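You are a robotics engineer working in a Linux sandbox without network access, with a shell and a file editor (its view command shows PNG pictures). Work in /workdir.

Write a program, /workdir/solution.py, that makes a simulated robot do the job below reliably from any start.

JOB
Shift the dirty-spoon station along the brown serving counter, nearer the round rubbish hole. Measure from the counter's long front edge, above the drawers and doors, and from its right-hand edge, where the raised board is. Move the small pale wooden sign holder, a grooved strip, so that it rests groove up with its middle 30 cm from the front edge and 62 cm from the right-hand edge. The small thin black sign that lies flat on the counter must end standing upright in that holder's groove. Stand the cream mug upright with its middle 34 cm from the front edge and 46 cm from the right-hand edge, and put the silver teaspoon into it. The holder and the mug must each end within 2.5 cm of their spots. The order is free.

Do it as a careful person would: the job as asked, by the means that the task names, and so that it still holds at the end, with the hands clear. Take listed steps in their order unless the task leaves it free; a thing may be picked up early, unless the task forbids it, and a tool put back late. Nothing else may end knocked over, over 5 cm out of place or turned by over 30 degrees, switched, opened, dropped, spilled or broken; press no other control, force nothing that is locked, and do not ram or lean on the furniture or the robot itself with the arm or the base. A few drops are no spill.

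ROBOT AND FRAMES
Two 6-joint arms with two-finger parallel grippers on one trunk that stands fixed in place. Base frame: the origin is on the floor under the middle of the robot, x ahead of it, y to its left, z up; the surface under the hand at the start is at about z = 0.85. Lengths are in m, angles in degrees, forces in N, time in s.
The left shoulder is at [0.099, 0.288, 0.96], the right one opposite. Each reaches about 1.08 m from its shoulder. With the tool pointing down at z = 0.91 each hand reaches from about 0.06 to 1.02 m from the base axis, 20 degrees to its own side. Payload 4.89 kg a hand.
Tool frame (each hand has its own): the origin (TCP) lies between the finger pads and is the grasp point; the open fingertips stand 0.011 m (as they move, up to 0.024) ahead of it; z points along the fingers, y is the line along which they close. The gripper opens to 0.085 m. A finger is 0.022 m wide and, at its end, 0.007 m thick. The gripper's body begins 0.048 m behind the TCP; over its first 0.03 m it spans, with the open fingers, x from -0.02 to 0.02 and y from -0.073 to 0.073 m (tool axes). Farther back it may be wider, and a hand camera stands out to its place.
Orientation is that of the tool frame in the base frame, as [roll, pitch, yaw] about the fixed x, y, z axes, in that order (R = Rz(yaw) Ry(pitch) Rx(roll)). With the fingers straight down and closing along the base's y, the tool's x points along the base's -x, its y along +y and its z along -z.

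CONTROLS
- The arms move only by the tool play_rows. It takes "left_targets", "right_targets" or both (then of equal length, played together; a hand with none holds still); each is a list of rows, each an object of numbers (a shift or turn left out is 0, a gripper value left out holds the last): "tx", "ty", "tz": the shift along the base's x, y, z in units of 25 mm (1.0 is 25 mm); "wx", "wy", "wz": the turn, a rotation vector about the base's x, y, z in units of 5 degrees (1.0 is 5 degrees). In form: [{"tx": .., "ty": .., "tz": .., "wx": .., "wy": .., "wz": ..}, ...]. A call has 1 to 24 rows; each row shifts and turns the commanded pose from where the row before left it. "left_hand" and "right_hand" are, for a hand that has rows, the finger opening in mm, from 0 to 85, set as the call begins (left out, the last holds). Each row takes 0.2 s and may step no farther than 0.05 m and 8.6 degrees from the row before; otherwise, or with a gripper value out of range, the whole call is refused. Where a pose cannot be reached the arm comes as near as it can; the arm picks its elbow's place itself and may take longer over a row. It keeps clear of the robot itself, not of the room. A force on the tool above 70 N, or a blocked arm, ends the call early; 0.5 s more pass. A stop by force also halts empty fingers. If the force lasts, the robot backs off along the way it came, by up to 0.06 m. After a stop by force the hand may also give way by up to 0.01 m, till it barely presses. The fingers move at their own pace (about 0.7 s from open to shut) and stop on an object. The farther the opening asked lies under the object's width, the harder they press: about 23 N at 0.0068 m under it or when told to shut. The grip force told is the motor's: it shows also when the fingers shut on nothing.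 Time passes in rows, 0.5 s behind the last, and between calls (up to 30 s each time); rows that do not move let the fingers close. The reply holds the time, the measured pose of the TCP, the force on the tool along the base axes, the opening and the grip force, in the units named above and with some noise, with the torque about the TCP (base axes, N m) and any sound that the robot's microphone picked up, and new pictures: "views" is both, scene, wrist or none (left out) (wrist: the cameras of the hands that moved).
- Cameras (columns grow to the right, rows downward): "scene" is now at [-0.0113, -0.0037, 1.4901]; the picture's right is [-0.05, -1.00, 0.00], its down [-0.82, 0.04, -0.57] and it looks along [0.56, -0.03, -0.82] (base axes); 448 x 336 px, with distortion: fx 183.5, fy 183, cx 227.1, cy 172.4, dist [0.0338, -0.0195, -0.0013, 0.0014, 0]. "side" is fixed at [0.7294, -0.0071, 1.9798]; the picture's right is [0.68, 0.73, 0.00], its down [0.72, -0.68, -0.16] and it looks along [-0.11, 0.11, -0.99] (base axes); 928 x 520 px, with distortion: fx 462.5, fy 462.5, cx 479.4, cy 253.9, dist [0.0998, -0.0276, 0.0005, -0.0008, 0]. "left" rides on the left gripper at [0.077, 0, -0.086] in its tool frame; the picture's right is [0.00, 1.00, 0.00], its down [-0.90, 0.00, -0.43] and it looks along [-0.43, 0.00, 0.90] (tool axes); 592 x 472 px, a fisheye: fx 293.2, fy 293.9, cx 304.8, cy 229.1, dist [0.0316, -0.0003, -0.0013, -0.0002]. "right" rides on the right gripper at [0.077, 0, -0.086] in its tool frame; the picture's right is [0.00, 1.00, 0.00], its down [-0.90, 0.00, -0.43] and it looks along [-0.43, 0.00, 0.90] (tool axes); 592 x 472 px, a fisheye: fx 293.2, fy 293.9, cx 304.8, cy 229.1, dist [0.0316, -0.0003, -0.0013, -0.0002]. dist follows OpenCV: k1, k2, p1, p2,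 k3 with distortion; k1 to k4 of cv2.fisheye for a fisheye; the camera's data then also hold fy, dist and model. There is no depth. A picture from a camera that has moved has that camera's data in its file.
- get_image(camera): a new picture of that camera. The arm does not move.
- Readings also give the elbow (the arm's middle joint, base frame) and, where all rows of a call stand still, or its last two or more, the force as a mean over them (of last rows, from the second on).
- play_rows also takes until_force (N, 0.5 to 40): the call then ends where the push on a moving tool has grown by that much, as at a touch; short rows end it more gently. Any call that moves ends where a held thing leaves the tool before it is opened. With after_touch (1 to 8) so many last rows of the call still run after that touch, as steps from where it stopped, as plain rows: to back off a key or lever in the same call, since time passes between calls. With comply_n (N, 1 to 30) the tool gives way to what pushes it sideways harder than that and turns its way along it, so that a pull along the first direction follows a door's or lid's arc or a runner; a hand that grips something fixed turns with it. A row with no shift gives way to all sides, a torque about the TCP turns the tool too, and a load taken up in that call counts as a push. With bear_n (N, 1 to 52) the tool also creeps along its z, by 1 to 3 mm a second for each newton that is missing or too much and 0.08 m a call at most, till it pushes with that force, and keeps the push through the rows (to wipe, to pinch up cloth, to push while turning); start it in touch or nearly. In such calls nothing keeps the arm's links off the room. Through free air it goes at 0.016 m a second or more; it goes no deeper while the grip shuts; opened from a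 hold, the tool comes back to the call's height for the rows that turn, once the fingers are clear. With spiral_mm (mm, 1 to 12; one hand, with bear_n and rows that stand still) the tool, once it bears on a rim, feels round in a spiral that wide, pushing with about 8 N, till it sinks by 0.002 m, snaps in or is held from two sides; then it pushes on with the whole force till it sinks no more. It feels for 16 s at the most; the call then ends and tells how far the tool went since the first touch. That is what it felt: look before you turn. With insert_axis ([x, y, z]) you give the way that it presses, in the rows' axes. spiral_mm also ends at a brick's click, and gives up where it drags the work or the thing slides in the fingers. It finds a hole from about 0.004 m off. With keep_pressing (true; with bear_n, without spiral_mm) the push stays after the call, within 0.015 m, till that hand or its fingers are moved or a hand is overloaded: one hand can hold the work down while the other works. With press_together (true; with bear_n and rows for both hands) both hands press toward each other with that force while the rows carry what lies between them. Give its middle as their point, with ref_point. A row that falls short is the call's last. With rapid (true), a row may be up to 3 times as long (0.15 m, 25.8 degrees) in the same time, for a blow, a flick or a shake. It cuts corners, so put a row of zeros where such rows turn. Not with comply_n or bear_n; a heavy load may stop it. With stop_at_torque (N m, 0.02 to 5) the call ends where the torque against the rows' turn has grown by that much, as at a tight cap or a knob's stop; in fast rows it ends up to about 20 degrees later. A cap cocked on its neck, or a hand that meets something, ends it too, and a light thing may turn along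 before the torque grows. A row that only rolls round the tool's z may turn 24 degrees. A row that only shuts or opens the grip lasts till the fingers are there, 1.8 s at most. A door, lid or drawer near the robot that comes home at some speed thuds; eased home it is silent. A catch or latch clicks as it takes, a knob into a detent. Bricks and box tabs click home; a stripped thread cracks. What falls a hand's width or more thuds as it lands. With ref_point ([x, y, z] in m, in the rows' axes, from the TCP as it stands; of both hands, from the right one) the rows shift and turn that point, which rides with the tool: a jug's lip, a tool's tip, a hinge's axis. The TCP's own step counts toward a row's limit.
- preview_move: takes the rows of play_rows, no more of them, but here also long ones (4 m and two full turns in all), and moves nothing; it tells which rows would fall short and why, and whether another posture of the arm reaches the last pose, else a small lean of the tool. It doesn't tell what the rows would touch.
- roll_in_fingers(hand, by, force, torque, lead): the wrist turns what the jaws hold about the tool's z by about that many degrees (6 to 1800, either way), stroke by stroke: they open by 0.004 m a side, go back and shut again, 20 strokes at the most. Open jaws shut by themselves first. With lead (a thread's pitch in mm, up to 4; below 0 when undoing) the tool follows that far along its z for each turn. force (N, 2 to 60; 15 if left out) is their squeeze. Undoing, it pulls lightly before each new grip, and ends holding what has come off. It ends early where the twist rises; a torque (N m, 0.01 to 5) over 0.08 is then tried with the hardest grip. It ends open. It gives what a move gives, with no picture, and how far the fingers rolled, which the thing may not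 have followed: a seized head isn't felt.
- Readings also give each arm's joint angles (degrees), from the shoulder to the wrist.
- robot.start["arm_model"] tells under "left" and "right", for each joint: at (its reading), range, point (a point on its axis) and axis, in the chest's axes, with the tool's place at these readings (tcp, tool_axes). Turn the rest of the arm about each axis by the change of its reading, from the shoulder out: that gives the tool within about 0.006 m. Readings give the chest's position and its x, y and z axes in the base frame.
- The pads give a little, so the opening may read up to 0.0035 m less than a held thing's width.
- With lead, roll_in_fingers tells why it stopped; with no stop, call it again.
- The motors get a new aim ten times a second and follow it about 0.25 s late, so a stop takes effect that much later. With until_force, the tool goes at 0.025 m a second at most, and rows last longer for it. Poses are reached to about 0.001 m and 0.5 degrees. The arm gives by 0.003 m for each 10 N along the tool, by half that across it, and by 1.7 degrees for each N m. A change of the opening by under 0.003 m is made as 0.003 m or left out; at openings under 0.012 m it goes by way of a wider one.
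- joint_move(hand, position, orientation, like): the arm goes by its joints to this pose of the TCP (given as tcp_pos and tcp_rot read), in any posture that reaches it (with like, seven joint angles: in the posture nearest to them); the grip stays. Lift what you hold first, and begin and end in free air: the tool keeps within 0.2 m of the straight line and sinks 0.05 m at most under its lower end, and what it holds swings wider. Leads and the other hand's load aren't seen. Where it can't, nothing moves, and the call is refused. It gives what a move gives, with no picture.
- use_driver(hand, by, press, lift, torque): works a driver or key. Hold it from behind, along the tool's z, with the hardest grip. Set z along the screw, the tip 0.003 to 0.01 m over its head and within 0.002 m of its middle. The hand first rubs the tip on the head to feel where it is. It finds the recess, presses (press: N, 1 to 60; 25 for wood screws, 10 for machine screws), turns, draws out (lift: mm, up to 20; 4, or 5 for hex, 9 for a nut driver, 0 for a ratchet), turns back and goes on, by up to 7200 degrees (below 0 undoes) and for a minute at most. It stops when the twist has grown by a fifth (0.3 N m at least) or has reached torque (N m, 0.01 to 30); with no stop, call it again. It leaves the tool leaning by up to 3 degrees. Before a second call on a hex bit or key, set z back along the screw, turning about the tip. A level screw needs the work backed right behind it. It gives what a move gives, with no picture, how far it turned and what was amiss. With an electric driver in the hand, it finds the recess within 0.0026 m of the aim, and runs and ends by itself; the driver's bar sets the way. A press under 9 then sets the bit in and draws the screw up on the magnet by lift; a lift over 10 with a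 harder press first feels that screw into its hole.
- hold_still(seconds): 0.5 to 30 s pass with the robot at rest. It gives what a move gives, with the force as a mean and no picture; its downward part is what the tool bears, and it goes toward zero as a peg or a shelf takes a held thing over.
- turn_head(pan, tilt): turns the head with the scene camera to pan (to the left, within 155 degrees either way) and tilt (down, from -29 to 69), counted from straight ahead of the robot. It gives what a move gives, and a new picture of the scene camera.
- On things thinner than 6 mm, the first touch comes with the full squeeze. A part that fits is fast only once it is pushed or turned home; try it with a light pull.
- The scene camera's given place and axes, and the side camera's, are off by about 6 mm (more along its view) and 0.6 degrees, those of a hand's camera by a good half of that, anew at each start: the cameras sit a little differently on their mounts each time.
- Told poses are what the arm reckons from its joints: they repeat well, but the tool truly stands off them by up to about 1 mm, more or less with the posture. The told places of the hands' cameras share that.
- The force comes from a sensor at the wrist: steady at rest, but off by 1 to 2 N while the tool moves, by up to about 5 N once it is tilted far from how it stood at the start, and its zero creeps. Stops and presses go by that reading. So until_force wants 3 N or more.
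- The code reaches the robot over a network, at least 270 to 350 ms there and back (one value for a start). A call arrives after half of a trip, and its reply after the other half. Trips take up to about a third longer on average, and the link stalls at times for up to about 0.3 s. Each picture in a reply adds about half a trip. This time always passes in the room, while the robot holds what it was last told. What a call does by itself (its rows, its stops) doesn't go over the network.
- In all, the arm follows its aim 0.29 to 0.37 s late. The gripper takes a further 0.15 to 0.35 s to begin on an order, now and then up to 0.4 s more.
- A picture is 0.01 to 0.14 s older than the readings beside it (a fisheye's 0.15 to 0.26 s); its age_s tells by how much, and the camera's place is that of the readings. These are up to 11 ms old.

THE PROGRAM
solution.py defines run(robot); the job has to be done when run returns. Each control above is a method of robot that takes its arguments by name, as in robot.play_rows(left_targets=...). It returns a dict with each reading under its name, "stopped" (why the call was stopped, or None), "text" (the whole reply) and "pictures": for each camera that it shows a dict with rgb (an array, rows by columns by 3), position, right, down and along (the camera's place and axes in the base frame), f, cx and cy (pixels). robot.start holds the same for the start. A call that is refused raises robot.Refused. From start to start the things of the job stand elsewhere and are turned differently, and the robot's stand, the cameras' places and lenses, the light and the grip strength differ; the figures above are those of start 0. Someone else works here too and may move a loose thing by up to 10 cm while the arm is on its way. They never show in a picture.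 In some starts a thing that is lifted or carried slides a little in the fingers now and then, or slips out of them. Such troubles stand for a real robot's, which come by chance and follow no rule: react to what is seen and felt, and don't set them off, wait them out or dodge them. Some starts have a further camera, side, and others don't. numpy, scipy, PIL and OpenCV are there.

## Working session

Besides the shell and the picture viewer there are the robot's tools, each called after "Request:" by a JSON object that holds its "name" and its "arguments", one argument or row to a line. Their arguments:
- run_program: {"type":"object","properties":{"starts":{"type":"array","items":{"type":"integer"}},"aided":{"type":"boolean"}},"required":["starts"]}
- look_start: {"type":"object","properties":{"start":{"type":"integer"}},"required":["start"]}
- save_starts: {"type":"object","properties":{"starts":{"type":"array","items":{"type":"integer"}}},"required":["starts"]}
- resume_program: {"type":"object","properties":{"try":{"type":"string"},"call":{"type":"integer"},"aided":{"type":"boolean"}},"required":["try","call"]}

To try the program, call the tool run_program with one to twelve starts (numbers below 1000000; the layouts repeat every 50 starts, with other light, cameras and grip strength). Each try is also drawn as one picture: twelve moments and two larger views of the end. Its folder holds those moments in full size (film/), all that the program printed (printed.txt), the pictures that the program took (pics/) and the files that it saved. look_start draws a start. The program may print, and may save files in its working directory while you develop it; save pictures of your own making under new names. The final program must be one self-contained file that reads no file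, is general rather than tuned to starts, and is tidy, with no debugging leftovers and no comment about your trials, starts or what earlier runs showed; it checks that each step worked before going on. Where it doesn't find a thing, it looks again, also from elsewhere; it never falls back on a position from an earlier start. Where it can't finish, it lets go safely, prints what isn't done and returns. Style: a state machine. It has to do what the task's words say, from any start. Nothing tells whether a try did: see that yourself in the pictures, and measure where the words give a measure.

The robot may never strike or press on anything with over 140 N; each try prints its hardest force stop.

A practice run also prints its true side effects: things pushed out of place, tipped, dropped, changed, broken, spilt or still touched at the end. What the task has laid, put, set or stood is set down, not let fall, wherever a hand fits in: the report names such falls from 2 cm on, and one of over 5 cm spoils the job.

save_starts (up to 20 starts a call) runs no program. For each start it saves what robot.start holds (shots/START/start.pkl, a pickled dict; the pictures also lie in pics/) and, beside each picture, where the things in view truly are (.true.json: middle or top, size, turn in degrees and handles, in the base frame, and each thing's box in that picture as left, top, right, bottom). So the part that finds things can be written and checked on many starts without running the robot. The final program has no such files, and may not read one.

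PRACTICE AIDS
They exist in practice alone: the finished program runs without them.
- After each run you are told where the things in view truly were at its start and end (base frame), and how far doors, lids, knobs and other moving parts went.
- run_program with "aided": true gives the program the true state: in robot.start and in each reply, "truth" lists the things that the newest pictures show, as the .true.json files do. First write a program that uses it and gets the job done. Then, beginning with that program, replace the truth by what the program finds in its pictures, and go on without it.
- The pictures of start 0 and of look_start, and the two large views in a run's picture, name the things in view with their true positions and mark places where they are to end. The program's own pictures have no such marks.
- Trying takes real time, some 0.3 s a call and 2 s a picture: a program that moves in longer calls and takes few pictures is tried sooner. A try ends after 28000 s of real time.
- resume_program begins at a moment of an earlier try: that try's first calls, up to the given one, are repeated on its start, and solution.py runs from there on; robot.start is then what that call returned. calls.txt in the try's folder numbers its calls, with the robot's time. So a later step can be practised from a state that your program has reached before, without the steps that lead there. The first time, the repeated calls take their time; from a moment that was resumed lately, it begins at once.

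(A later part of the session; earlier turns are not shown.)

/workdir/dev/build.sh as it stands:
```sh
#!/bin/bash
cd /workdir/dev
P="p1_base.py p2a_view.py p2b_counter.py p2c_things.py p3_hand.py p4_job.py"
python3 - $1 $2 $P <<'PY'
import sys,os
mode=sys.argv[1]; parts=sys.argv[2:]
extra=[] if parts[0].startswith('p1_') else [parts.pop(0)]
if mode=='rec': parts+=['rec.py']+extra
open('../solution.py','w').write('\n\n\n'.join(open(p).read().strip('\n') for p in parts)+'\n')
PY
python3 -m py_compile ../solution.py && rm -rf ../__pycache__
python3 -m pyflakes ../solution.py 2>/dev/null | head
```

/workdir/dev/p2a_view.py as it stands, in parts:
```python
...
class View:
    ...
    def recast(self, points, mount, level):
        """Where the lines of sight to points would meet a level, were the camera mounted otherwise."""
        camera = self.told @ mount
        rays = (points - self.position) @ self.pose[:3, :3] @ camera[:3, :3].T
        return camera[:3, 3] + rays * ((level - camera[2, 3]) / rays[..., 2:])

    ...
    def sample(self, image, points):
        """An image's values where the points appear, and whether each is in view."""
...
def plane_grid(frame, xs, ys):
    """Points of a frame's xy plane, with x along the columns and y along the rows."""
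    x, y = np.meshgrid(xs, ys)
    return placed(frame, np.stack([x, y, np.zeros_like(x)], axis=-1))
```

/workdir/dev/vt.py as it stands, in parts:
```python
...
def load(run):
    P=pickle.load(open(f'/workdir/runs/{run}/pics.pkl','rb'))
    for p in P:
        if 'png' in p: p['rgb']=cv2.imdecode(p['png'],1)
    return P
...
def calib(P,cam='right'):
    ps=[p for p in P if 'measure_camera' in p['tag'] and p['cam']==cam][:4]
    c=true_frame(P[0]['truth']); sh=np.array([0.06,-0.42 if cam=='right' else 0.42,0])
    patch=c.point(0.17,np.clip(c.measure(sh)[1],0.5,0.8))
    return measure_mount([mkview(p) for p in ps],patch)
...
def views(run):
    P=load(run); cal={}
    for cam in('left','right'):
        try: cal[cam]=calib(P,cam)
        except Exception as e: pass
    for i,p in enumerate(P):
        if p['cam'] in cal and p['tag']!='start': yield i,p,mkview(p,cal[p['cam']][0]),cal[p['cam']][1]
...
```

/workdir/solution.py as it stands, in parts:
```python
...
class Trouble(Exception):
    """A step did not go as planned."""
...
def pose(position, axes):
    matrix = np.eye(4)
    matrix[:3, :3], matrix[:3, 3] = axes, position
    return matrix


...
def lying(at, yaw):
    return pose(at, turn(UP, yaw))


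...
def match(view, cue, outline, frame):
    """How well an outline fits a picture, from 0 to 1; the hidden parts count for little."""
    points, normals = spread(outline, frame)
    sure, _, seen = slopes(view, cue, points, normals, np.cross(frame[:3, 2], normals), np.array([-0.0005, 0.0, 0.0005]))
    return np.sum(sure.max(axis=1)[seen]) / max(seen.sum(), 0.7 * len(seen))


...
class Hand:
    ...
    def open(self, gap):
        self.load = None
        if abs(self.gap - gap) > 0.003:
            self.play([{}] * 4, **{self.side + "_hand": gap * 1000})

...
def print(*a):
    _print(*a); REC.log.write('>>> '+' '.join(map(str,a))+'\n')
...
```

Request:
{"name": "run_program", "arguments": {
  "starts": [103,106,108,170],
  "aided": true
}}

```text
start 103: the program crashed; ended at 22 s after 14 calls; force stops 0; side effects: none; picture: runs/016_start103/film.png
truly, at the start (base frame, m): sign holder middle [0.512, 0.221, 0.859], turned -82.0 degrees; middle counter top top [0.813, -0.035, 0.85], turned -45.0 degrees; dirty spoons sign middle [0.418, 0.022, 0.851], turned -45.0 degrees; dirty spoons holder groove top [0.512, 0.221, 0.857], turned -82.0 degrees; dirty spoon mug middle [0.592, 0.211, 0.894], turned -3.0 degrees; teaspoon middle [0.661, -0.168, 0.855], turned 150.0 degrees; sugar sachet middle [0.458, 0.447, 0.895], turned -28.0 degrees; cinnamon sachet middle [0.472, 0.451, 0.889], turned -59.0 degrees; cinnamon sachet middle [0.47, 0.46, 0.89], turned -23.0 degrees; sweetener sachet middle [0.441, 0.458, 0.899], turned -103.0 degrees; demerara sachet middle [0.461, 0.458, 0.89], turned 42.0 degrees; glass milk jug middle [0.585, 0.565, 0.944], turned -62.0 degrees; sweetener sachet middle [0.439, 0.457, 0.894], turned -88.0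 degrees; sugar sachet middle [0.458, 0.469, 0.889], turned 16.0 degrees; sugar sachet middle [0.449, 0.437, 0.884], turned -17.0 degrees; sachet jar lid middle [0.53, 0.488, 0.877], turned to 207.0 degrees (shut 0.0, open 207.0)
truly, at the end (base frame, m): sign holder middle [0.512, 0.221, 0.859], turned -82.0 degrees; middle counter top top [0.813, -0.035, 0.85], turned -45.0 degrees; dirty spoons sign middle [0.418, 0.022, 0.851], turned -45.0 degrees; dirty spoons holder groove top [0.512, 0.221, 0.857], turned -82.0 degrees; dirty spoon mug middle [0.592, 0.211, 0.894], turned -3.0 degrees; teaspoon middle [0.661, -0.168, 0.855], turned 150.0 degrees; iced doughnut middle [0.769, 0.243, 0.906], turned -125.0 degrees; gingerbread biscuit middle [0.849, 0.16, 0.874], turned -42.0 degrees; iced doughnut middle [0.704, 0.303, 0.906], turned 165.0 degrees; iced doughnut middle [0.777, 0.246, 0.876], turned 25.0 degrees; top counter drawer middle [0.55, 0.085, 0.674], slid to 0.0 (shut 0.0, open 0.38); iced doughnut middle [0.699, 0.305, 0.875], turned -45.0 degrees; iced doughnut middle [0.755, 0.303, 0.931]; gingerbread biscuit middle [0.883, 0.134, 0.872], turned -44.0 degrees; gingerbread biscuit middle [0.869, 0.178, 0.872], turned -41.0 degrees; gingerbread biscuit middle [0.902, 0.152, 0.869], turned -43.0 degrees
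truly, parts that move: sachet jar lid turns from 0 (shut) to 207 (open) degrees: 207 at the start, 207 to 207 on the way, 207 at the end; top counter drawer slides from 0 (shut) to 380 (open) mm: 0 at the start, 0 to 0 on the way, 0 at the end
Traceback (most recent call last):
  File "solution.py", line 1528, in run
    _run(robot)
    ~~~~^^^^^^^
  File "solution.py", line 1512, in run
    REC.job=Job(REC); REC.job.run()
                      ~~~~~~~~~~~^^
  File "solution.py", line 800, in run
    state = state()
  File "solution.py", line 827, in measure_edges
    views = [self.look_at(self.counter.point(0.1, from_right), 0.33, self.counter.yaw + 180.0)
             ~~~~~~~~~~~~^^^^^^^^^^^^^^^^^^^^^^^^^^^^^^^^^^^^^^^^^^^^^^^^^^^^^^^^^^^^^^^^^^^^^
  File "solution.py", line 1128, in look_at
    self.use(hand)
    ~~~~~~~~^^^^^^
  File "solution.py", line 1098, in use
    self.measure_camera(hand)
    ~~~~~~~~~~~~~~~~~~~^^^^^^
  File "solution.py", line 1110, in measure_camera
    hand.mount, self.top = measure_mount(views, patch)
                           ^^^^^^^^^^^^^
NameError: name 'measure_mount' is not defined. Did you mean: 'measure_counter'?

start 106: the program crashed; ended at 23 s after 14 calls; force stops 0; side effects: none; picture: runs/016_start106/film.png
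truly, at the start (base frame, m): sign holder middle [0.477, 0.256, 0.859], turned -82.0 degrees; middle counter top top [0.778, 0.0, 0.85], turned -45.0 degrees; dirty spoons sign middle [0.383, 0.057, 0.851], turned -45.0 degrees; dirty spoons holder groove top [0.477, 0.256, 0.857], turned -82.0 degrees; dirty spoon mug middle [0.557, 0.246, 0.894], turned -3.0 degrees; teaspoon middle [0.637, -0.145, 0.855], turned -38.0 degrees; iced doughnut middle [0.669, 0.338, 0.906], turned 165.0 degrees; iced doughnut middle [0.72, 0.338, 0.931]; iced doughnut middle [0.663, 0.34, 0.875], turned -45.0 degrees; iced doughnut middle [0.734, 0.278, 0.906], turned -125.0 degrees; sugar sachet middle [0.423, 0.483, 0.895], turned -28.0 degrees; sugar sachet middle [0.414, 0.473, 0.884], turned -17.0 degrees; cinnamon sachet middle [0.436, 0.487, 0.889], turned -59.0 degrees; sweetener sachet middle [0.406, 0.494, 0.899], turned -103.0 degrees; cinnamon sachet middle [0.435, 0.495, 0.89], turned -23.0 degrees; demerara sachet middle [0.425, 0.494, 0.89], turned 42.0 degrees
truly, at the end (base frame, m): sign holder middle [0.477, 0.256, 0.859], turned -82.0 degrees; middle counter top top [0.778, 0.0, 0.85], turned -45.0 degrees; dirty spoons sign middle [0.383, 0.057, 0.851], turned -45.0 degrees; dirty spoons holder groove top [0.477, 0.256, 0.857], turned -82.0 degrees; dirty spoon mug middle [0.557, 0.246, 0.894], turned -3.0 degrees; teaspoon middle [0.637, -0.145, 0.855], turned -38.0 degrees; iced doughnut middle [0.734, 0.278, 0.906], turned -125.0 degrees; gingerbread biscuit middle [0.814, 0.195, 0.874], turned -42.0 degrees; gingerbread biscuit middle [0.848, 0.17, 0.872], turned -44.0 degrees; iced doughnut middle [0.741, 0.281, 0.876], turned 25.0 degrees; gingerbread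 biscuit middle [0.834, 0.213, 0.872], turned -41.0 degrees; iced doughnut middle [0.669, 0.338, 0.906], turned 165.0 degrees; top counter drawer middle [0.515, 0.12, 0.674], slid to 0.0 (shut 0.0, open 0.38); iced doughnut middle [0.72, 0.338, 0.931]; iced doughnut middle [0.663, 0.34, 0.875], turned -45.0 degrees; gingerbread biscuit middle [0.867, 0.187, 0.869], turned -43.0 degrees
truly, parts that move: top counter drawer slides from 0 (shut) to 380 (open) mm: 0 at the start, 0 to 0 on the way, 0 at the end
Traceback (most recent call last):
  File "solution.py", line 1528, in run
    _run(robot)
    ~~~~^^^^^^^
  File "solution.py", line 1512, in run
    REC.job=Job(REC); REC.job.run()
                      ~~~~~~~~~~~^^
  File "solution.py", line 800, in run
    state = state()
  File "solution.py", line 827, in measure_edges
    views = [self.look_at(self.counter.point(0.1, from_right), 0.33, self.counter.yaw + 180.0)
             ~~~~~~~~~~~~^^^^^^^^^^^^^^^^^^^^^^^^^^^^^^^^^^^^^^^^^^^^^^^^^^^^^^^^^^^^^^^^^^^^^
  File "solution.py", line 1128, in look_at
    self.use(hand)
    ~~~~~~~~^^^^^^
  File "solution.py", line 1098, in use
    self.measure_camera(hand)
    ~~~~~~~~~~~~~~~~~~~^^^^^^
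  File "solution.py", line 1110, in measure_camera
    hand.mount, self.top = measure_mount(views, patch)
                           ^^^^^^^^^^^^^
NameError: name 'measure_mount' is not defined. Did you mean: 'measure_counter'?

start 108: the program crashed; ended at 23 s after 14 calls; force stops 0; side effects: none; picture: runs/016_start108/film.png
truly, at the start (base frame, m): sign holder middle [0.477, 0.256, 0.859], turned -82.0 degrees; middle counter top top [0.778, 0.0, 0.85], turned -45.0 degrees; dirty spoons sign middle [0.383, 0.057, 0.851], turned -45.0 degrees; dirty spoons holder groove top [0.477, 0.256, 0.857], turned -82.0 degrees; dirty spoon mug middle [0.557, 0.246, 0.894], turned -3.0 degrees; teaspoon middle [0.648, -0.151, 0.855], turned 159.0 degrees; iced doughnut middle [0.669, 0.338, 0.906], turned 165.0 degrees; sugar sachet middle [0.423, 0.483, 0.895], turned -28.0 degrees; sweetener sachet middle [0.406, 0.494, 0.899], turned -103.0 degrees; cinnamon sachet middle [0.436, 0.487, 0.889], turned -59.0 degrees; sugar sachet middle [0.414, 0.473, 0.884], turned -17.0 degrees; sweetener sachet middle [0.404, 0.492, 0.894], turned -88.0 degrees; iced doughnut middle [0.72, 0.338, 0.931]; demerara sachet middle [0.425, 0.494, 0.89], turned 42.0 degrees; cinnamon sachet middle [0.435, 0.495, 0.89], turned -23.0 degrees; sachet jar clip middle [0.375, 0.472, 0.882], turned to 150.0 degrees (shut 0.0, open 150.0)
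truly, at the end (base frame, m): sign holder middle [0.477, 0.256, 0.859], turned -82.0 degrees; middle counter top top [0.778, 0.0, 0.85], turned -45.0 degrees; dirty spoons sign middle [0.383, 0.057, 0.851], turned -45.0 degrees; dirty spoons holder groove top [0.477, 0.256, 0.857], turned -82.0 degrees; dirty spoon mug middle [0.557, 0.246, 0.894], turned -3.0 degrees; teaspoon middle [0.648, -0.151, 0.855], turned 159.0 degrees; iced doughnut middle [0.734, 0.278, 0.906], turned -125.0 degrees; iced doughnut middle [0.669, 0.338, 0.906], turned 165.0 degrees; iced doughnut middle [0.741, 0.281, 0.876], turned 25.0 degrees; gingerbread biscuit middle [0.814, 0.195, 0.874], turned -42.0 degrees; iced doughnut middle [0.663, 0.34, 0.875], turned -45.0 degrees; top counter drawer middle [0.515, 0.12, 0.674], slid to 0.0 (shut 0.0, open 0.38); iced doughnut middle [0.72, 0.338, 0.931]; gingerbread biscuit middle [0.848, 0.17, 0.872], turned -44.0 degrees; gingerbread biscuit middle [0.834, 0.213, 0.872], turned -41.0 degrees; square plate middle [0.728, 0.343, 0.859], turned -47.0 degrees
truly, parts that move: sachet jar clip turns from 0 (shut) to 150 (open) degrees: 150 at the start, 150 to 150 on the way, 150 at the end; top counter drawer slides from 0 (shut) to 380 (open) mm: 0 at the start, 0 to 0 on the way, 0 at the end
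Traceback (most recent call last):
  File "solution.py", line 1528, in run
    _run(robot)
    ~~~~^^^^^^^
  File "solution.py", line 1512, in run
    REC.job=Job(REC); REC.job.run()
                      ~~~~~~~~~~~^^
  File "solution.py", line 800, in run
    state = state()
  File "solution.py", line 827, in measure_edges
    views = [self.look_at(self.counter.point(0.1, from_right), 0.33, self.counter.yaw + 180.0)
             ~~~~~~~~~~~~^^^^^^^^^^^^^^^^^^^^^^^^^^^^^^^^^^^^^^^^^^^^^^^^^^^^^^^^^^^^^^^^^^^^^
  File "solution.py", line 1128, in look_at
    self.use(hand)
    ~~~~~~~~^^^^^^
  File "solution.py", line 1098, in use
    self.measure_camera(hand)
    ~~~~~~~~~~~~~~~~~~~^^^^^^
  File "solution.py", line 1110, in measure_camera
    hand.mount, self.top = measure_mount(views, patch)
                           ^^^^^^^^^^^^^
NameError: name 'measure_mount' is not defined. Did you mean: 'measure_counter'?

start 170: the program crashed; ended at 23 s after 14 calls; force stops 0; side effects: none; picture: runs/016_start170/film.png
truly, at the start (base frame, m): sign holder middle [0.768, 0.294, 0.859], turned -127.0 degrees; middle counter top top [0.8, -0.1, 0.85], turned -90.0 degrees; dirty spoons sign middle [0.561, 0.22, 0.851], turned -90.0 degrees; dirty spoons holder groove top [0.768, 0.294, 0.857], turned -127.0 degrees; dirty spoon mug middle [0.818, 0.23, 0.894], turned -48.0 degrees; teaspoon middle [0.594, -0.072, 0.855], turned -73.0 degrees
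truly, at the end (base frame, m): sign holder middle [0.768, 0.294, 0.859], turned -127.0 degrees; middle counter top top [0.8, -0.1, 0.85], turned -90.0 degrees; dirty spoons sign middle [0.561, 0.22, 0.851], turned -90.0 degrees; dirty spoons holder groove top [0.768, 0.294, 0.857], turned -127.0 degrees; dirty spoon mug middle [0.818, 0.23, 0.894], turned -48.0 degrees; teaspoon middle [0.594, -0.072, 0.855], turned -73.0 degrees; mini doughnut middle [0.922, -0.22, 0.876], turned 92.0 degrees; mini doughnut middle [0.943, -0.259, 0.876], turned -152.0 degrees; mini doughnut middle [0.938, -0.295, 0.88], turned -31.0 degrees; mini doughnut middle [0.931, -0.331, 0.874], turned -36.0 degrees; mini doughnut middle [0.965, -0.221, 0.868], turned -117.0 degrees; stale mini doughnut middle [0.983, -0.24, 0.884]; mini doughnut middle [0.988, -0.191, 0.886], turned 125.0 degrees; mini doughnut middle [0.976, -0.286, 0.868], turned 110.0 degrees; mini doughnut middle [0.968, -0.328, 0.878], turned 117.0 degrees; gingerbread biscuit middle [0.982, -0.117, 0.868], turned -112.0 degrees
Traceback (most recent call last):
  File "solution.py", line 1528, in run
    _run(robot)
    ~~~~^^^^^^^
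  File "solution.py", line 1512, in run
    REC.job=Job(REC); REC.job.run()
                      ~~~~~~~~~~~^^
  File "solution.py", line 800, in run
    state = state()
  File "solution.py", line 827, in measure_edges
    views = [self.look_at(self.counter.point(0.1, from_right), 0.33, self.counter.yaw + 180.0)
             ~~~~~~~~~~~~^^^^^^^^^^^^^^^^^^^^^^^^^^^^^^^^^^^^^^^^^^^^^^^^^^^^^^^^^^^^^^^^^^^^^
  File "solution.py", line 1128, in look_at
    self.use(hand)
    ~~~~~~~~^^^^^^
  File "solution.py", line 1098, in use
    self.measure_camera(hand)
    ~~~~~~~~~~~~~~~~~~~^^^^^^
  File "solution.py", line 1110, in measure_camera
    hand.mount, self.top = measure_mount(views, patch)
                           ^^^^^^^^^^^^^
NameError: name 'measure_mount' is not defined. Did you mean: 'measure_counter'?
```

```bash
cd /workdir/dev; tail -5 p2a_view.py; ls ../runs/013_start103; cat > /tmp/head.py <<'E'
# --------------------------------------------------------------- the counter

def orangeness(rgb):
    """About 0.8 on the counter's wood, 0.45 on cream and 0 on grey."""
    return (rgb[..., 0] - rgb[..., 2]) / (rgb[..., 0] + 25.0)


def woodness(rgb):
    return np.clip(orangeness(rgb) / 0.4 - 0.5, 0.0, 1.0)


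def measure_mount(views, patch):
    """Correction of a camera's told pose, and the counter's height, that make views of the grain agree."""
    span = np.arange(-0.16, 0.16, 0.001)
    grid = plane_grid(lying(patch, 0.0), span, span)
    grains, usable = [], []
    for view in views:
        rgb, visible = view.sample(view.rgb, grid)
        shade = np.log(rgb[..., 0] + rgb[..., 1] + 20.0)
        grain = cv2.GaussianBlur(shade, (0, 0), 1.0) - cv2.GaussianBlur(shade, (0, 0), 6.0)
        grain /= np.sqrt(cv2.GaussianBlur(grain * grain, (0, 0), 10.0) + 1e-4)
        grains.append(np.clip(128 + 45 * grain, 0, 255).astype(np.uint8))
        wood = visible & (cv2.GaussianBlur(woodness(rgb), (0, 0), 1.5) > 0.6)
        usable.append(cv2.erode(wood.astype(np.uint8), np.ones((27, 27), np.uint8)))
    matches = []
    for a, b in combinations(range(len(views)), 2):
        here = cv2.goodFeaturesToTrack(grains[a], 120, 0.05, 10, mask=usable[a] & usable[b], blockSize=15)
        if here is None:
            continue
        there = cv2.calcOpticalFlowPyrLK(grains[a], grains[b], here, None, winSize=(29, 29), maxLevel=2)[0]
        again = cv2.calcOpticalFlowPyrLK(grains[b], grains[a], there, None, winSize=(29, 29), maxLevel=2)[0]
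        good = np.linalg.norm(again - here, axis=-1) < 0.3
        matches.append([(views[i], grid[0, 0] + np.pad(0.001 * cells[good], ((0, 0), (0, 1))))
                        for i, cells in ((a, here), (b, there))])
    if sum(len(match[0][1]) for match in matches) < 40:
        raise Trouble("too little of the wood's grain is seen to measure the camera")

    def unpack(values):
        return pose(0.004 * values[:3], cv2.Rodrigues(0.007 * values[3:6])[0]), patch[2] + 0.01 * values[6]

    def misfit(values):
        mount, top = unpack(values)
        spots = [[view.recast(points, mount, top) for view, points in match] for match in matches]
        return np.concatenate([(first - second)[:, :2].ravel() / 0.0005 for first, second in spots] + [values])

    values = least_squares(misfit, np.zeros(7), loss="soft_l1").x
    values = least_squares(misfit, values, loss="cauchy").x
    if np.median(np.abs(misfit(values))) > 1.5:
        raise Trouble("the views of the wood's grain do not agree")
    return unpack(values)


E
grep -c "def orangeness" p2a_view.py p2b_counter.py; cat /tmp/head.py p2b_counter.py > /tmp/x && mv /tmp/x p2b_counter.py
cat > lint.py <<'E'
import ast,builtins,symtable,sys,re
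src=open('/workdir/solution.py').read(); top=symtable.symtable(src,'s','exec'); tree=ast.parse(src)
defined={s.get_name() for s in top.get_symbols() if s.is_assigned() or s.is_imported() or s.is_namespace()}|set(dir(builtins))
def walk(t):
    for s in t.get_symbols():
        if s.is_global() and s.is_referenced() and s.get_name() not in defined and s.get_name()!='REC': print('UNDEFINED',s.get_name(),t.get_name())
        if t.get_type()=='function' and s.is_local() and not s.is_referenced() and s.get_name() not in('_','self','.0') and not any(s.get_name() in [x.get_name() for x in c.get_symbols()] for c in t.get_children()) and len(sys.argv)>1: print('unused local',s.get_name(),t.get_name())
    for c in t.get_children(): walk(c)
walk(top)
for cls in [n for n in tree.body if isinstance(n,ast.ClassDef) and not n.name.startswith('_')]:
    have={n.name for n in cls.body if isinstance(n,ast.FunctionDef)}|{t.id for n in cls.body if isinstance(n,ast.Assign) for x in n.targets for t in ast.walk(x) if isinstance(t,ast.Name)}
    at=[n for n in ast.walk(cls) if isinstance(n,ast.Attribute) and isinstance(n.value,ast.Name) and n.value.id=='self']
    have|={n.attr for n in at if isinstance(n.ctx,ast.Store)}
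    for a in {n.attr for n in at}-have: print('NO ATTR',cls.name,a)
    if len(sys.argv)>1:
        for a in have:
            if len(re.findall(r'\b'+a+r'\b',src))<2 and a!='__init__': print('unused',cls.name,a)
if len(sys.argv)>1:
    for a in defined-set(dir(builtins)):
        if len(re.findall(r'\b'+a+r'\b',src))<2: print('unused',a)
    print('longest line',max(map(len,src.splitlines())),'lines',len(src.splitlines()))
E
sed -i '$d' build.sh; cat >> build.sh <<'E'
python3 lint.py $([ $1 = final ] && echo all)
mkdir -p bak; cp ../solution.py bak/$(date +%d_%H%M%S)_$1.py
E
./build.sh final; ./build.sh rec force1.py; python3 - <<'E'
from vt import *
P=load('013_start103'); print(calib(P)[1], np.abs(calib(P)[0]-P[20]['mount']).max())
E
```

```text
    """Points of a frame's xy plane, with x along the columns and y along the rows."""
    x, y = np.meshgrid(xs, ys)
    return placed(frame, np.stack([x, y, np.zeros_like(x)], axis=-1))


calls.txt
film
film.png
log.txt
pics
pics.pkl
printed.txt
solution.py
p2a_view.py:0
p2b_counter.py:0
unused local good measure_mount
unused local mount misfit
unused local top misfit
unused local across measure_counter
unused local stops edge
unused local cheek outlines
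unused local weight candidates
unused local about take_sign
unused local height posts
unused local from_right plan_carry
unused local flip slide
longest line 128 lines 1515
0.8498124186968036 0.00020652413640281572
```

Request:
{"name": "run_program", "arguments": {
  "starts": [103,106,108,170],
  "aided": true
}}

```text
start 103: the program crashed; ended at 349 s after 198 calls; force stops 0; side effects: none; picture: runs/017_start103/film.png
truly, at the start (base frame, m): sign holder middle [0.512, 0.221, 0.859], turned -82.0 degrees; middle counter top top [0.813, -0.035, 0.85], turned -45.0 degrees; dirty spoons sign middle [0.418, 0.022, 0.851], turned -45.0 degrees; dirty spoons holder groove top [0.512, 0.221, 0.857], turned -82.0 degrees; dirty spoon mug middle [0.592, 0.211, 0.894], turned -3.0 degrees; teaspoon middle [0.661, -0.168, 0.855], turned 150.0 degrees; sugar sachet middle [0.458, 0.447, 0.895], turned -28.0 degrees; cinnamon sachet middle [0.472, 0.451, 0.889], turned -59.0 degrees; cinnamon sachet middle [0.47, 0.46, 0.89], turned -23.0 degrees; sweetener sachet middle [0.441, 0.458, 0.899], turned -103.0 degrees; demerara sachet middle [0.461, 0.458, 0.89], turned 42.0 degrees; glass milk jug middle [0.585, 0.565, 0.944], turned -62.0 degrees; sweetener sachet middle [0.439, 0.457, 0.894], turned -88.0 degrees; sugar sachet middle [0.458, 0.469, 0.889], turned 16.0 degrees; sugar sachet middle [0.449, 0.437, 0.884], turned -17.0 degrees; sachet jar lid middle [0.53, 0.488, 0.877], turned to 207.0 degrees (shut 0.0, open 207.0)
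truly, at the end (base frame, m): sign holder middle [0.722, 0.001, 0.859], turned -45.0 degrees; middle counter top top [0.813, -0.035, 0.85], turned -45.0 degrees; dirty spoons sign middle [0.717, 0.004, 0.869], turned -32.0 degrees; dirty spoons holder groove top [0.722, 0.001, 0.857], turned -45.0 degrees; dirty spoon mug middle [0.945, -0.162, 0.894], turned 14.0 degrees; teaspoon middle [0.964, -0.141, 0.912], turned -164.0 degrees; sachet jar clip middle [0.411, 0.437, 0.882], turned to 150.0 degrees (shut 0.0, open 150.0); sugar sachet middle [0.449, 0.437, 0.884], turned -17.0 degrees; sweetener sachet middle [0.441, 0.458, 0.899], turned -103.0 degrees; sugar sachet middle [0.458, 0.447, 0.895], turned -28.0 degrees; sweetener sachet middle [0.439, 0.457, 0.894], turned -88.0 degrees; sugar sachet middle [0.436, 0.449, 0.88], turned -71.0 degrees; cinnamon sachet middle [0.472, 0.451, 0.889], turned -59.0 degrees; demerara sachet middle [0.461, 0.458, 0.89], turned 42.0 degrees; cinnamon sachet middle [0.47, 0.46, 0.89], turned -23.0 degrees; sugar sachet middle [0.458, 0.469, 0.889], turned 16.0 degrees
truly, parts that move: sachet jar lid turns from 0 (shut) to 207 (open) degrees: 207 at the start, 207 to 207 on the way, 207 at the end; top counter drawer slides from 0 (shut) to 380 (open) mm: 0 at the start, 0 to 0 on the way, 0 at the end; sachet jar clip turns from 0 (shut) to 150 (open) degrees: 150 at the start, 150 to 150 on the way, 150 at the end; middle counter drawer slides from 0 (shut) to 380 (open) mm: 0 at the start, 0 to 0 on the way, 0 at the end
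FORCED shift
FORCED front
stand_sign: the sign has left the fingers
check_holder: the holder is nowhere to be seen
Traceback (most recent call last):
  File "solution.py", line 1580, in run
    _run(robot)
    ~~~~^^^^^^^
  File "solution.py", line 1564, in run
    REC.job=Job(REC); REC.job.run()
                      ~~~~~~~~~~~^^
  File "solution.py", line 852, in run
    state = state()
  File "solution.py", line 914, in check_holder
    self.inspect_groove()
    ~~~~~~~~~~~~~~~~~~~^^
  File "solution.py", line 1231, in inspect_groove
    holder = self.seen[HOLDER]
             ~~~~~~~~~^^^^^^^^
KeyError: 'holder'

start 106: the program crashed; ended at 393 s after 214 calls; force stops 0; side effects: none; picture: runs/017_start106/film.png
truly, at the start (base frame, m): sign holder middle [0.477, 0.256, 0.859], turned -82.0 degrees; middle counter top top [0.778, 0.0, 0.85], turned -45.0 degrees; dirty spoons sign middle [0.383, 0.057, 0.851], turned -45.0 degrees; dirty spoons holder groove top [0.477, 0.256, 0.857], turned -82.0 degrees; dirty spoon mug middle [0.557, 0.246, 0.894], turned -3.0 degrees; teaspoon middle [0.637, -0.145, 0.855], turned -38.0 degrees; iced doughnut middle [0.669, 0.338, 0.906], turned 165.0 degrees; iced doughnut middle [0.72, 0.338, 0.931]; iced doughnut middle [0.663, 0.34, 0.875], turned -45.0 degrees; iced doughnut middle [0.734, 0.278, 0.906], turned -125.0 degrees; sugar sachet middle [0.423, 0.483, 0.895], turned -28.0 degrees; sugar sachet middle [0.414, 0.473, 0.884], turned -17.0 degrees; cinnamon sachet middle [0.436, 0.487, 0.889], turned -59.0 degrees; sweetener sachet middle [0.406, 0.494, 0.899], turned -103.0 degrees; cinnamon sachet middle [0.435, 0.495, 0.89], turned -23.0 degrees; demerara sachet middle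 [0.425, 0.494, 0.89], turned 42.0 degrees
truly, at the end (base frame, m): sign holder middle [0.686, 0.036, 0.859], turned -45.0 degrees; middle counter top top [0.778, 0.0, 0.85], turned -45.0 degrees; dirty spoons sign middle [0.672, 0.023, 0.867], turned -48.0 degrees; dirty spoons holder groove top [0.686, 0.036, 0.857], turned -45.0 degrees; dirty spoon mug middle [0.902, -0.13, 0.894], turned 9.0 degrees; teaspoon middle [0.922, -0.11, 0.912], turned -168.0 degrees; sachet jar clip middle [0.375, 0.472, 0.882], turned to 150.0 degrees (shut 0.0, open 150.0); sugar sachet middle [0.414, 0.473, 0.884], turned -17.0 degrees; sugar sachet middle [0.423, 0.483, 0.895], turned -28.0 degrees; sweetener sachet middle [0.406, 0.494, 0.899], turned -103.0 degrees; sweetener sachet middle [0.404, 0.492, 0.894], turned -88.0 degrees; sugar sachet middle [0.401, 0.485, 0.88], turned -71.0 degrees; cinnamon sachet middle [0.436, 0.487, 0.889], turned -59.0 degrees; demerara sachet middle [0.425, 0.494, 0.89], turned 42.0 degrees; cinnamon sachet middle [0.435, 0.495, 0.89], turned -23.0 degrees; sugar sachet middle [0.423, 0.505, 0.889], turned 16.0 degrees
truly, parts that move: top counter drawer slides from 0 (shut) to 380 (open) mm: 0 at the start, 0 to 0 on the way, 0 at the end; sachet jar clip turns from 0 (shut) to 150 (open) degrees: 150 at the start, 150 to 150 on the way, 150 at the end; middle counter drawer slides from 0 (shut) to 380 (open) mm: 0 at the start, 0 to 0 on the way, 0 at the end
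FORCED spoontrouble
put_spoon: forced
FORCED behind
stand_sign: the sign has left the fingers
check_holder: the holder is nowhere to be seen
Traceback (most recent call last):
  File "solution.py", line 1580, in run
    _run(robot)
    ~~~~^^^^^^^
  File "solution.py", line 1564, in run
    REC.job=Job(REC); REC.job.run()
                      ~~~~~~~~~~~^^
  File "solution.py", line 852, in run
    state = state()
  File "solution.py", line 914, in check_holder
    self.inspect_groove()
    ~~~~~~~~~~~~~~~~~~~^^
  File "solution.py", line 1231, in inspect_groove
    holder = self.seen[HOLDER]
             ~~~~~~~~~^^^^^^^^
KeyError: 'holder'

start 108: the program ran to its end; ended at 552 s after 287 calls; force stops 0; side effects: none; picture: runs/017_start108/film.png
truly, at the start (base frame, m): sign holder middle [0.477, 0.256, 0.859], turned -82.0 degrees; middle counter top top [0.778, 0.0, 0.85], turned -45.0 degrees; dirty spoons sign middle [0.383, 0.057, 0.851], turned -45.0 degrees; dirty spoons holder groove top [0.477, 0.256, 0.857], turned -82.0 degrees; dirty spoon mug middle [0.557, 0.246, 0.894], turned -3.0 degrees; teaspoon middle [0.648, -0.151, 0.855], turned 159.0 degrees; iced doughnut middle [0.669, 0.338, 0.906], turned 165.0 degrees; sugar sachet middle [0.423, 0.483, 0.895], turned -28.0 degrees; sweetener sachet middle [0.406, 0.494, 0.899], turned -103.0 degrees; cinnamon sachet middle [0.436, 0.487, 0.889], turned -59.0 degrees; sugar sachet middle [0.414, 0.473, 0.884], turned -17.0 degrees; sweetener sachet middle [0.404, 0.492, 0.894], turned -88.0 degrees; iced doughnut middle [0.72, 0.338, 0.931]; demerara sachet middle [0.425, 0.494, 0.89], turned 42.0 degrees; cinnamon sachet middle [0.435, 0.495, 0.89], turned -23.0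 degrees; sachet jar clip middle [0.375, 0.472, 0.882], turned to 150.0 degrees (shut 0.0, open 150.0)
truly, at the end (base frame, m): sign holder middle [0.765, -0.042, 0.859], turned -44.0 degrees; middle counter top top [0.778, 0.0, 0.85], turned -45.0 degrees; dirty spoons sign middle [0.764, -0.041, 0.896], turned -44.0 degrees; dirty spoons holder groove top [0.765, -0.042, 0.857], turned -44.0 degrees; dirty spoon mug middle [0.899, -0.129, 0.894], turned 4.0 degrees; teaspoon middle [0.922, -0.111, 0.913], turned -170.0 degrees; mini doughnut middle [0.948, 0.001, 0.876], turned 137.0 degrees; mini doughnut middle [0.991, -0.012, 0.876], turned -107.0 degrees; gingerbread biscuit middle [0.919, 0.116, 0.868], turned -67.0 degrees; gingerbread biscuit middle [0.848, 0.17, 0.872], turned -44.0 degrees; mini doughnut middle [0.98, 0.031, 0.868], turned -72.0 degrees; mini doughnut middle [0.975, 0.069, 0.886], turned 170.0 degrees; gingerbread biscuit middle [0.814, 0.195, 0.874], turned -42.0 degrees; mini doughnut middle [1.013, -0.041, 0.88], turned 14.0 degrees; stale mini doughnut middle [1.007, 0.031, 0.884]; gingerbread biscuit middle [0.903, 0.159, 0.87], turned -53.0 degrees
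truly, parts that move: sachet jar clip turns from 0 (shut) to 150 (open) degrees: 150 at the start, 150 to 150 on the way, 150 at the end; top counter drawer slides from 0 (shut) to 380 (open) mm: 0 at the start, 0 to 0 on the way, 0 at the end; middle counter drawer slides from 0 (shut) to 380 (open) mm: 0 at the start, 0 to 0 on the way, 0 at the end; crockery cupboard door turns from 0 (shut) to 90 (open) degrees: 0 at the start, 0 to 0 on the way, 0 at the end
FORCED lay
stand_sign: forced
slide_sign: the sign is no longer where it was seen
FORCED pull
pull_sign: the sign has left the fingers
Done: the mug and the holder are on their spots, with the spoon and the sign in them.
counter [ 0.9907 -0.693   0.8491] 45.0 1.151

start 170: the program crashed; ended at 443 s after 236 calls; force stops 0; side effects: none; picture: runs/017_start170/film.png
truly, at the start (base frame, m): sign holder middle [0.768, 0.294, 0.859], turned -127.0 degrees; middle counter top top [0.8, -0.1, 0.85], turned -90.0 degrees; dirty spoons sign middle [0.561, 0.22, 0.851], turned -90.0 degrees; dirty spoons holder groove top [0.768, 0.294, 0.857], turned -127.0 degrees; dirty spoon mug middle [0.818, 0.23, 0.894], turned -48.0 degrees; teaspoon middle [0.594, -0.072, 0.855], turned -73.0 degrees
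truly, at the end (base frame, m): sign holder middle [0.762, -0.005, 0.859], turned -90.0 degrees; middle counter top top [0.8, -0.1, 0.85], turned -90.0 degrees; dirty spoons sign middle [0.77, -0.025, 0.869], turned -82.0 degrees; dirty spoons holder groove top [0.762, -0.005, 0.857], turned -90.0 degrees; dirty spoon mug middle [0.796, -0.28, 0.894], turned -36.0 degrees; teaspoon middle [0.829, -0.262, 0.913], turned -170.0 degrees; sachet jar clip middle [0.849, 0.519, 0.882], turned to 150.0 degrees (shut 0.0, open 150.0); sugar sachet middle [0.877, 0.492, 0.884], turned -62.0 degrees; sugar sachet middle [0.89, 0.492, 0.895], turned -73.0 degrees; sweetener sachet middle [0.886, 0.512, 0.899], turned -148.0 degrees; sweetener sachet middle [0.884, 0.513, 0.894], turned -133.0 degrees; sugar sachet middle [0.876, 0.509, 0.88], turned -116.0 degrees; cinnamon sachet middle [0.903, 0.485, 0.889], turned -104.0 degrees; demerara sachet middle [0.9, 0.498, 0.89], turned -3.0 degrees; cinnamon sachet middle [0.908, 0.493, 0.89], turned -68.0 degrees; sugar sachet middle [0.906, 0.508, 0.889], turned -29.0 degrees
truly, parts that move: top counter drawer slides from 0 (shut) to 380 (open) mm: 0 at the start, 0 to 0 on the way, 0 at the end; sachet jar clip turns from 0 (shut) to 150 (open) degrees: 150 at the start, 150 to 150 on the way, 150 at the end; middle counter drawer slides from 0 (shut) to 380 (open) mm: 0 at the start, 0 to 0 on the way, 0 at the end
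move_mug: the mug is no longer where it was seen
FORCED top
stand_sign: the sign has left the fingers
check_holder: the holder is nowhere to be seen
Traceback (most recent call last):
  File "solution.py", line 1580, in run
    _run(robot)
    ~~~~^^^^^^^
  File "solution.py", line 1564, in run
    REC.job=Job(REC); REC.job.run()
                      ~~~~~~~~~~~^^
  File "solution.py", line 852, in run
    state = state()
  File "solution.py", line 914, in check_holder
    self.inspect_groove()
    ~~~~~~~~~~~~~~~~~~~^^
  File "solution.py", line 1231, in inspect_groove
    holder = self.seen[HOLDER]
             ~~~~~~~~~^^^^^^^^
KeyError: 'holder'
```

```bash
cd /workdir/dev; ls -la; wc -l p*.py; cat build.sh
```

```text
total 320
drwxr-xr-x 3 agent agent  4096 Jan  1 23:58 .
drwxr-xr-x 8 agent agent  4096 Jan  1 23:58 ..
-rw-r--r-- 1 agent agent  1532 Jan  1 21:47 aid.py
drwxr-xr-x 2 agent agent  4096 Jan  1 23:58 bak
-rwxr-xr-x 1 agent agent   549 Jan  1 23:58 build.sh
-rw-r--r-- 1 agent agent  3083 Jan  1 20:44 core0.py
-rw-r--r-- 1 agent agent   731 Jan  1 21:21 dump.py
-rw-r--r-- 1 agent agent  2208 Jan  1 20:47 exp1.py
-rw-r--r-- 1 agent agent  6808 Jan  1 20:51 exp2.py
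-rw-r--r-- 1 agent agent   970 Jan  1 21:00 exp3.py
-rw-r--r-- 1 agent agent  2802 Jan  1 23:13 exp4.py
-rw-r--r-- 1 agent agent  3036 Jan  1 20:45 exp_common.py
-rw-r--r-- 1 agent agent  1511 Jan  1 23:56 force1.py
-rw-r--r-- 1 agent agent   792 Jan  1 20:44 kin1.py
-rw-r--r-- 1 agent agent  1683 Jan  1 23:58 lint.py
-rw-r--r-- 1 agent agent  9084 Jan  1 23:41 mock.py
-rw-r--r-- 1 agent agent  5167 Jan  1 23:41 p1_base.py
-rw-r--r-- 1 agent agent  4075 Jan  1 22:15 p2a_view.py
-rw-r--r-- 1 agent agent  6343 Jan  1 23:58 p2b_counter.py
-rw-r--r-- 1 agent agent 12271 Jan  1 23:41 p2c_things.py
-rw-r--r-- 1 agent agent 11633 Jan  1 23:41 p3_hand.py
-rw-r--r-- 1 agent agent 30064 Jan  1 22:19 p4_job.aided.bak
-rw-r--r-- 1 agent agent 38157 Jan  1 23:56 p4_job.py
-rw-r--r-- 1 agent agent  3096 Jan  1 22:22 rec.py
-rw-r--r-- 1 agent agent   214 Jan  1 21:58 t1.py
-rw-r--r-- 1 agent agent   727 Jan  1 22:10 t10.py
-rw-r--r-- 1 agent agent  1329 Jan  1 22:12 t11.py
-rw-r--r-- 1 agent agent   846 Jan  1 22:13 t12.py
-rw-r--r-- 1 agent agent   918 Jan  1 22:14 t13.py
-rw-r--r-- 1 agent agent   594 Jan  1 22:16 t14.py
-rw-r--r-- 1 agent agent   425 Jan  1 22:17 t15.py
-rw-r--r-- 1 agent agent  1136 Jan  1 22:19 t16.py
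-rw-r--r-- 1 agent agent   308 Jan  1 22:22 t17.py
-rw-r--r-- 1 agent agent   490 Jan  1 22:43 t18.py
-rw-r--r-- 1 agent agent   875 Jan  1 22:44 t19.py
-rw-r--r-- 1 agent agent  1102 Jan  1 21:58 t2.py
-rw-r--r-- 1 agent agent  1023 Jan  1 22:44 t20.py
-rw-r--r-- 1 agent agent   980 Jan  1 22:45 t21.py
-rw-r--r-- 1 agent agent   798 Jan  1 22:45 t22.py
-rw-r--r-- 1 agent agent   826 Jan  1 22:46 t23.py
-rw-r--r-- 1 agent agent  1143 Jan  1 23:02 t24.py
-rw-r--r-- 1 agent agent   757 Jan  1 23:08 t25.py
-rw-r--r-- 1 agent agent  1933 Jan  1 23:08 t26.py
-rw-r--r-- 1 agent agent   356 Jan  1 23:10 t27.py
-rw-r--r-- 1 agent agent   298 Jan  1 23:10 t28.py
-rw-r--r-- 1 agent agent   603 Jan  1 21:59 t3.py
-rw-r--r-- 1 agent agent  1996 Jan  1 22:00 t4.py
-rw-r--r-- 1 agent agent  1394 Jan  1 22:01 t5.py
-rw-r--r-- 1 agent agent  1087 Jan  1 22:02 t6.py
-rw-r--r-- 1 agent agent   627 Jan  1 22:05 t7.py
-rw-r--r-- 1 agent agent   737 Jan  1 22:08 t8.py
-rw-r--r-- 1 agent agent   542 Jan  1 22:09 t9.py
-rw-r--r-- 1 agent agent   803 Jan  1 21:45 track.py
-rw-r--r-- 1 agent agent   446 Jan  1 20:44 util.py
-rw-r--r-- 1 agent agent  2793 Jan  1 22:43 vt.py
  146 p1_base.py
   73 p2a_view.py
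  115 p2b_counter.py
  229 p2c_things.py
  233 p3_hand.py
  717 p4_job.py
 1513 total
#!/bin/bash
cd /workdir/dev
P="p1_base.py p2a_view.py p2b_counter.py p2c_things.py p3_hand.py p4_job.py"
python3 - $1 $2 $P <<'PY'
import sys,os
mode=sys.argv[1]; parts=sys.argv[2:]
extra=[] if parts[0].startswith('p1_') else [parts.pop(0)]
if mode=='rec': parts+=['rec.py']+extra
open('../solution.py','w').write('\n\n\n'.join(open(p).read().strip('\n') for p in parts)+'\n')
PY
python3 -m py_compile ../solution.py && rm -rf ../__pycache__
python3 lint.py $([ $1 = final ] && echo all)
mkdir -p bak; cp ../solution.py bak/$(date +%d_%H%M%S)_$1.py
```

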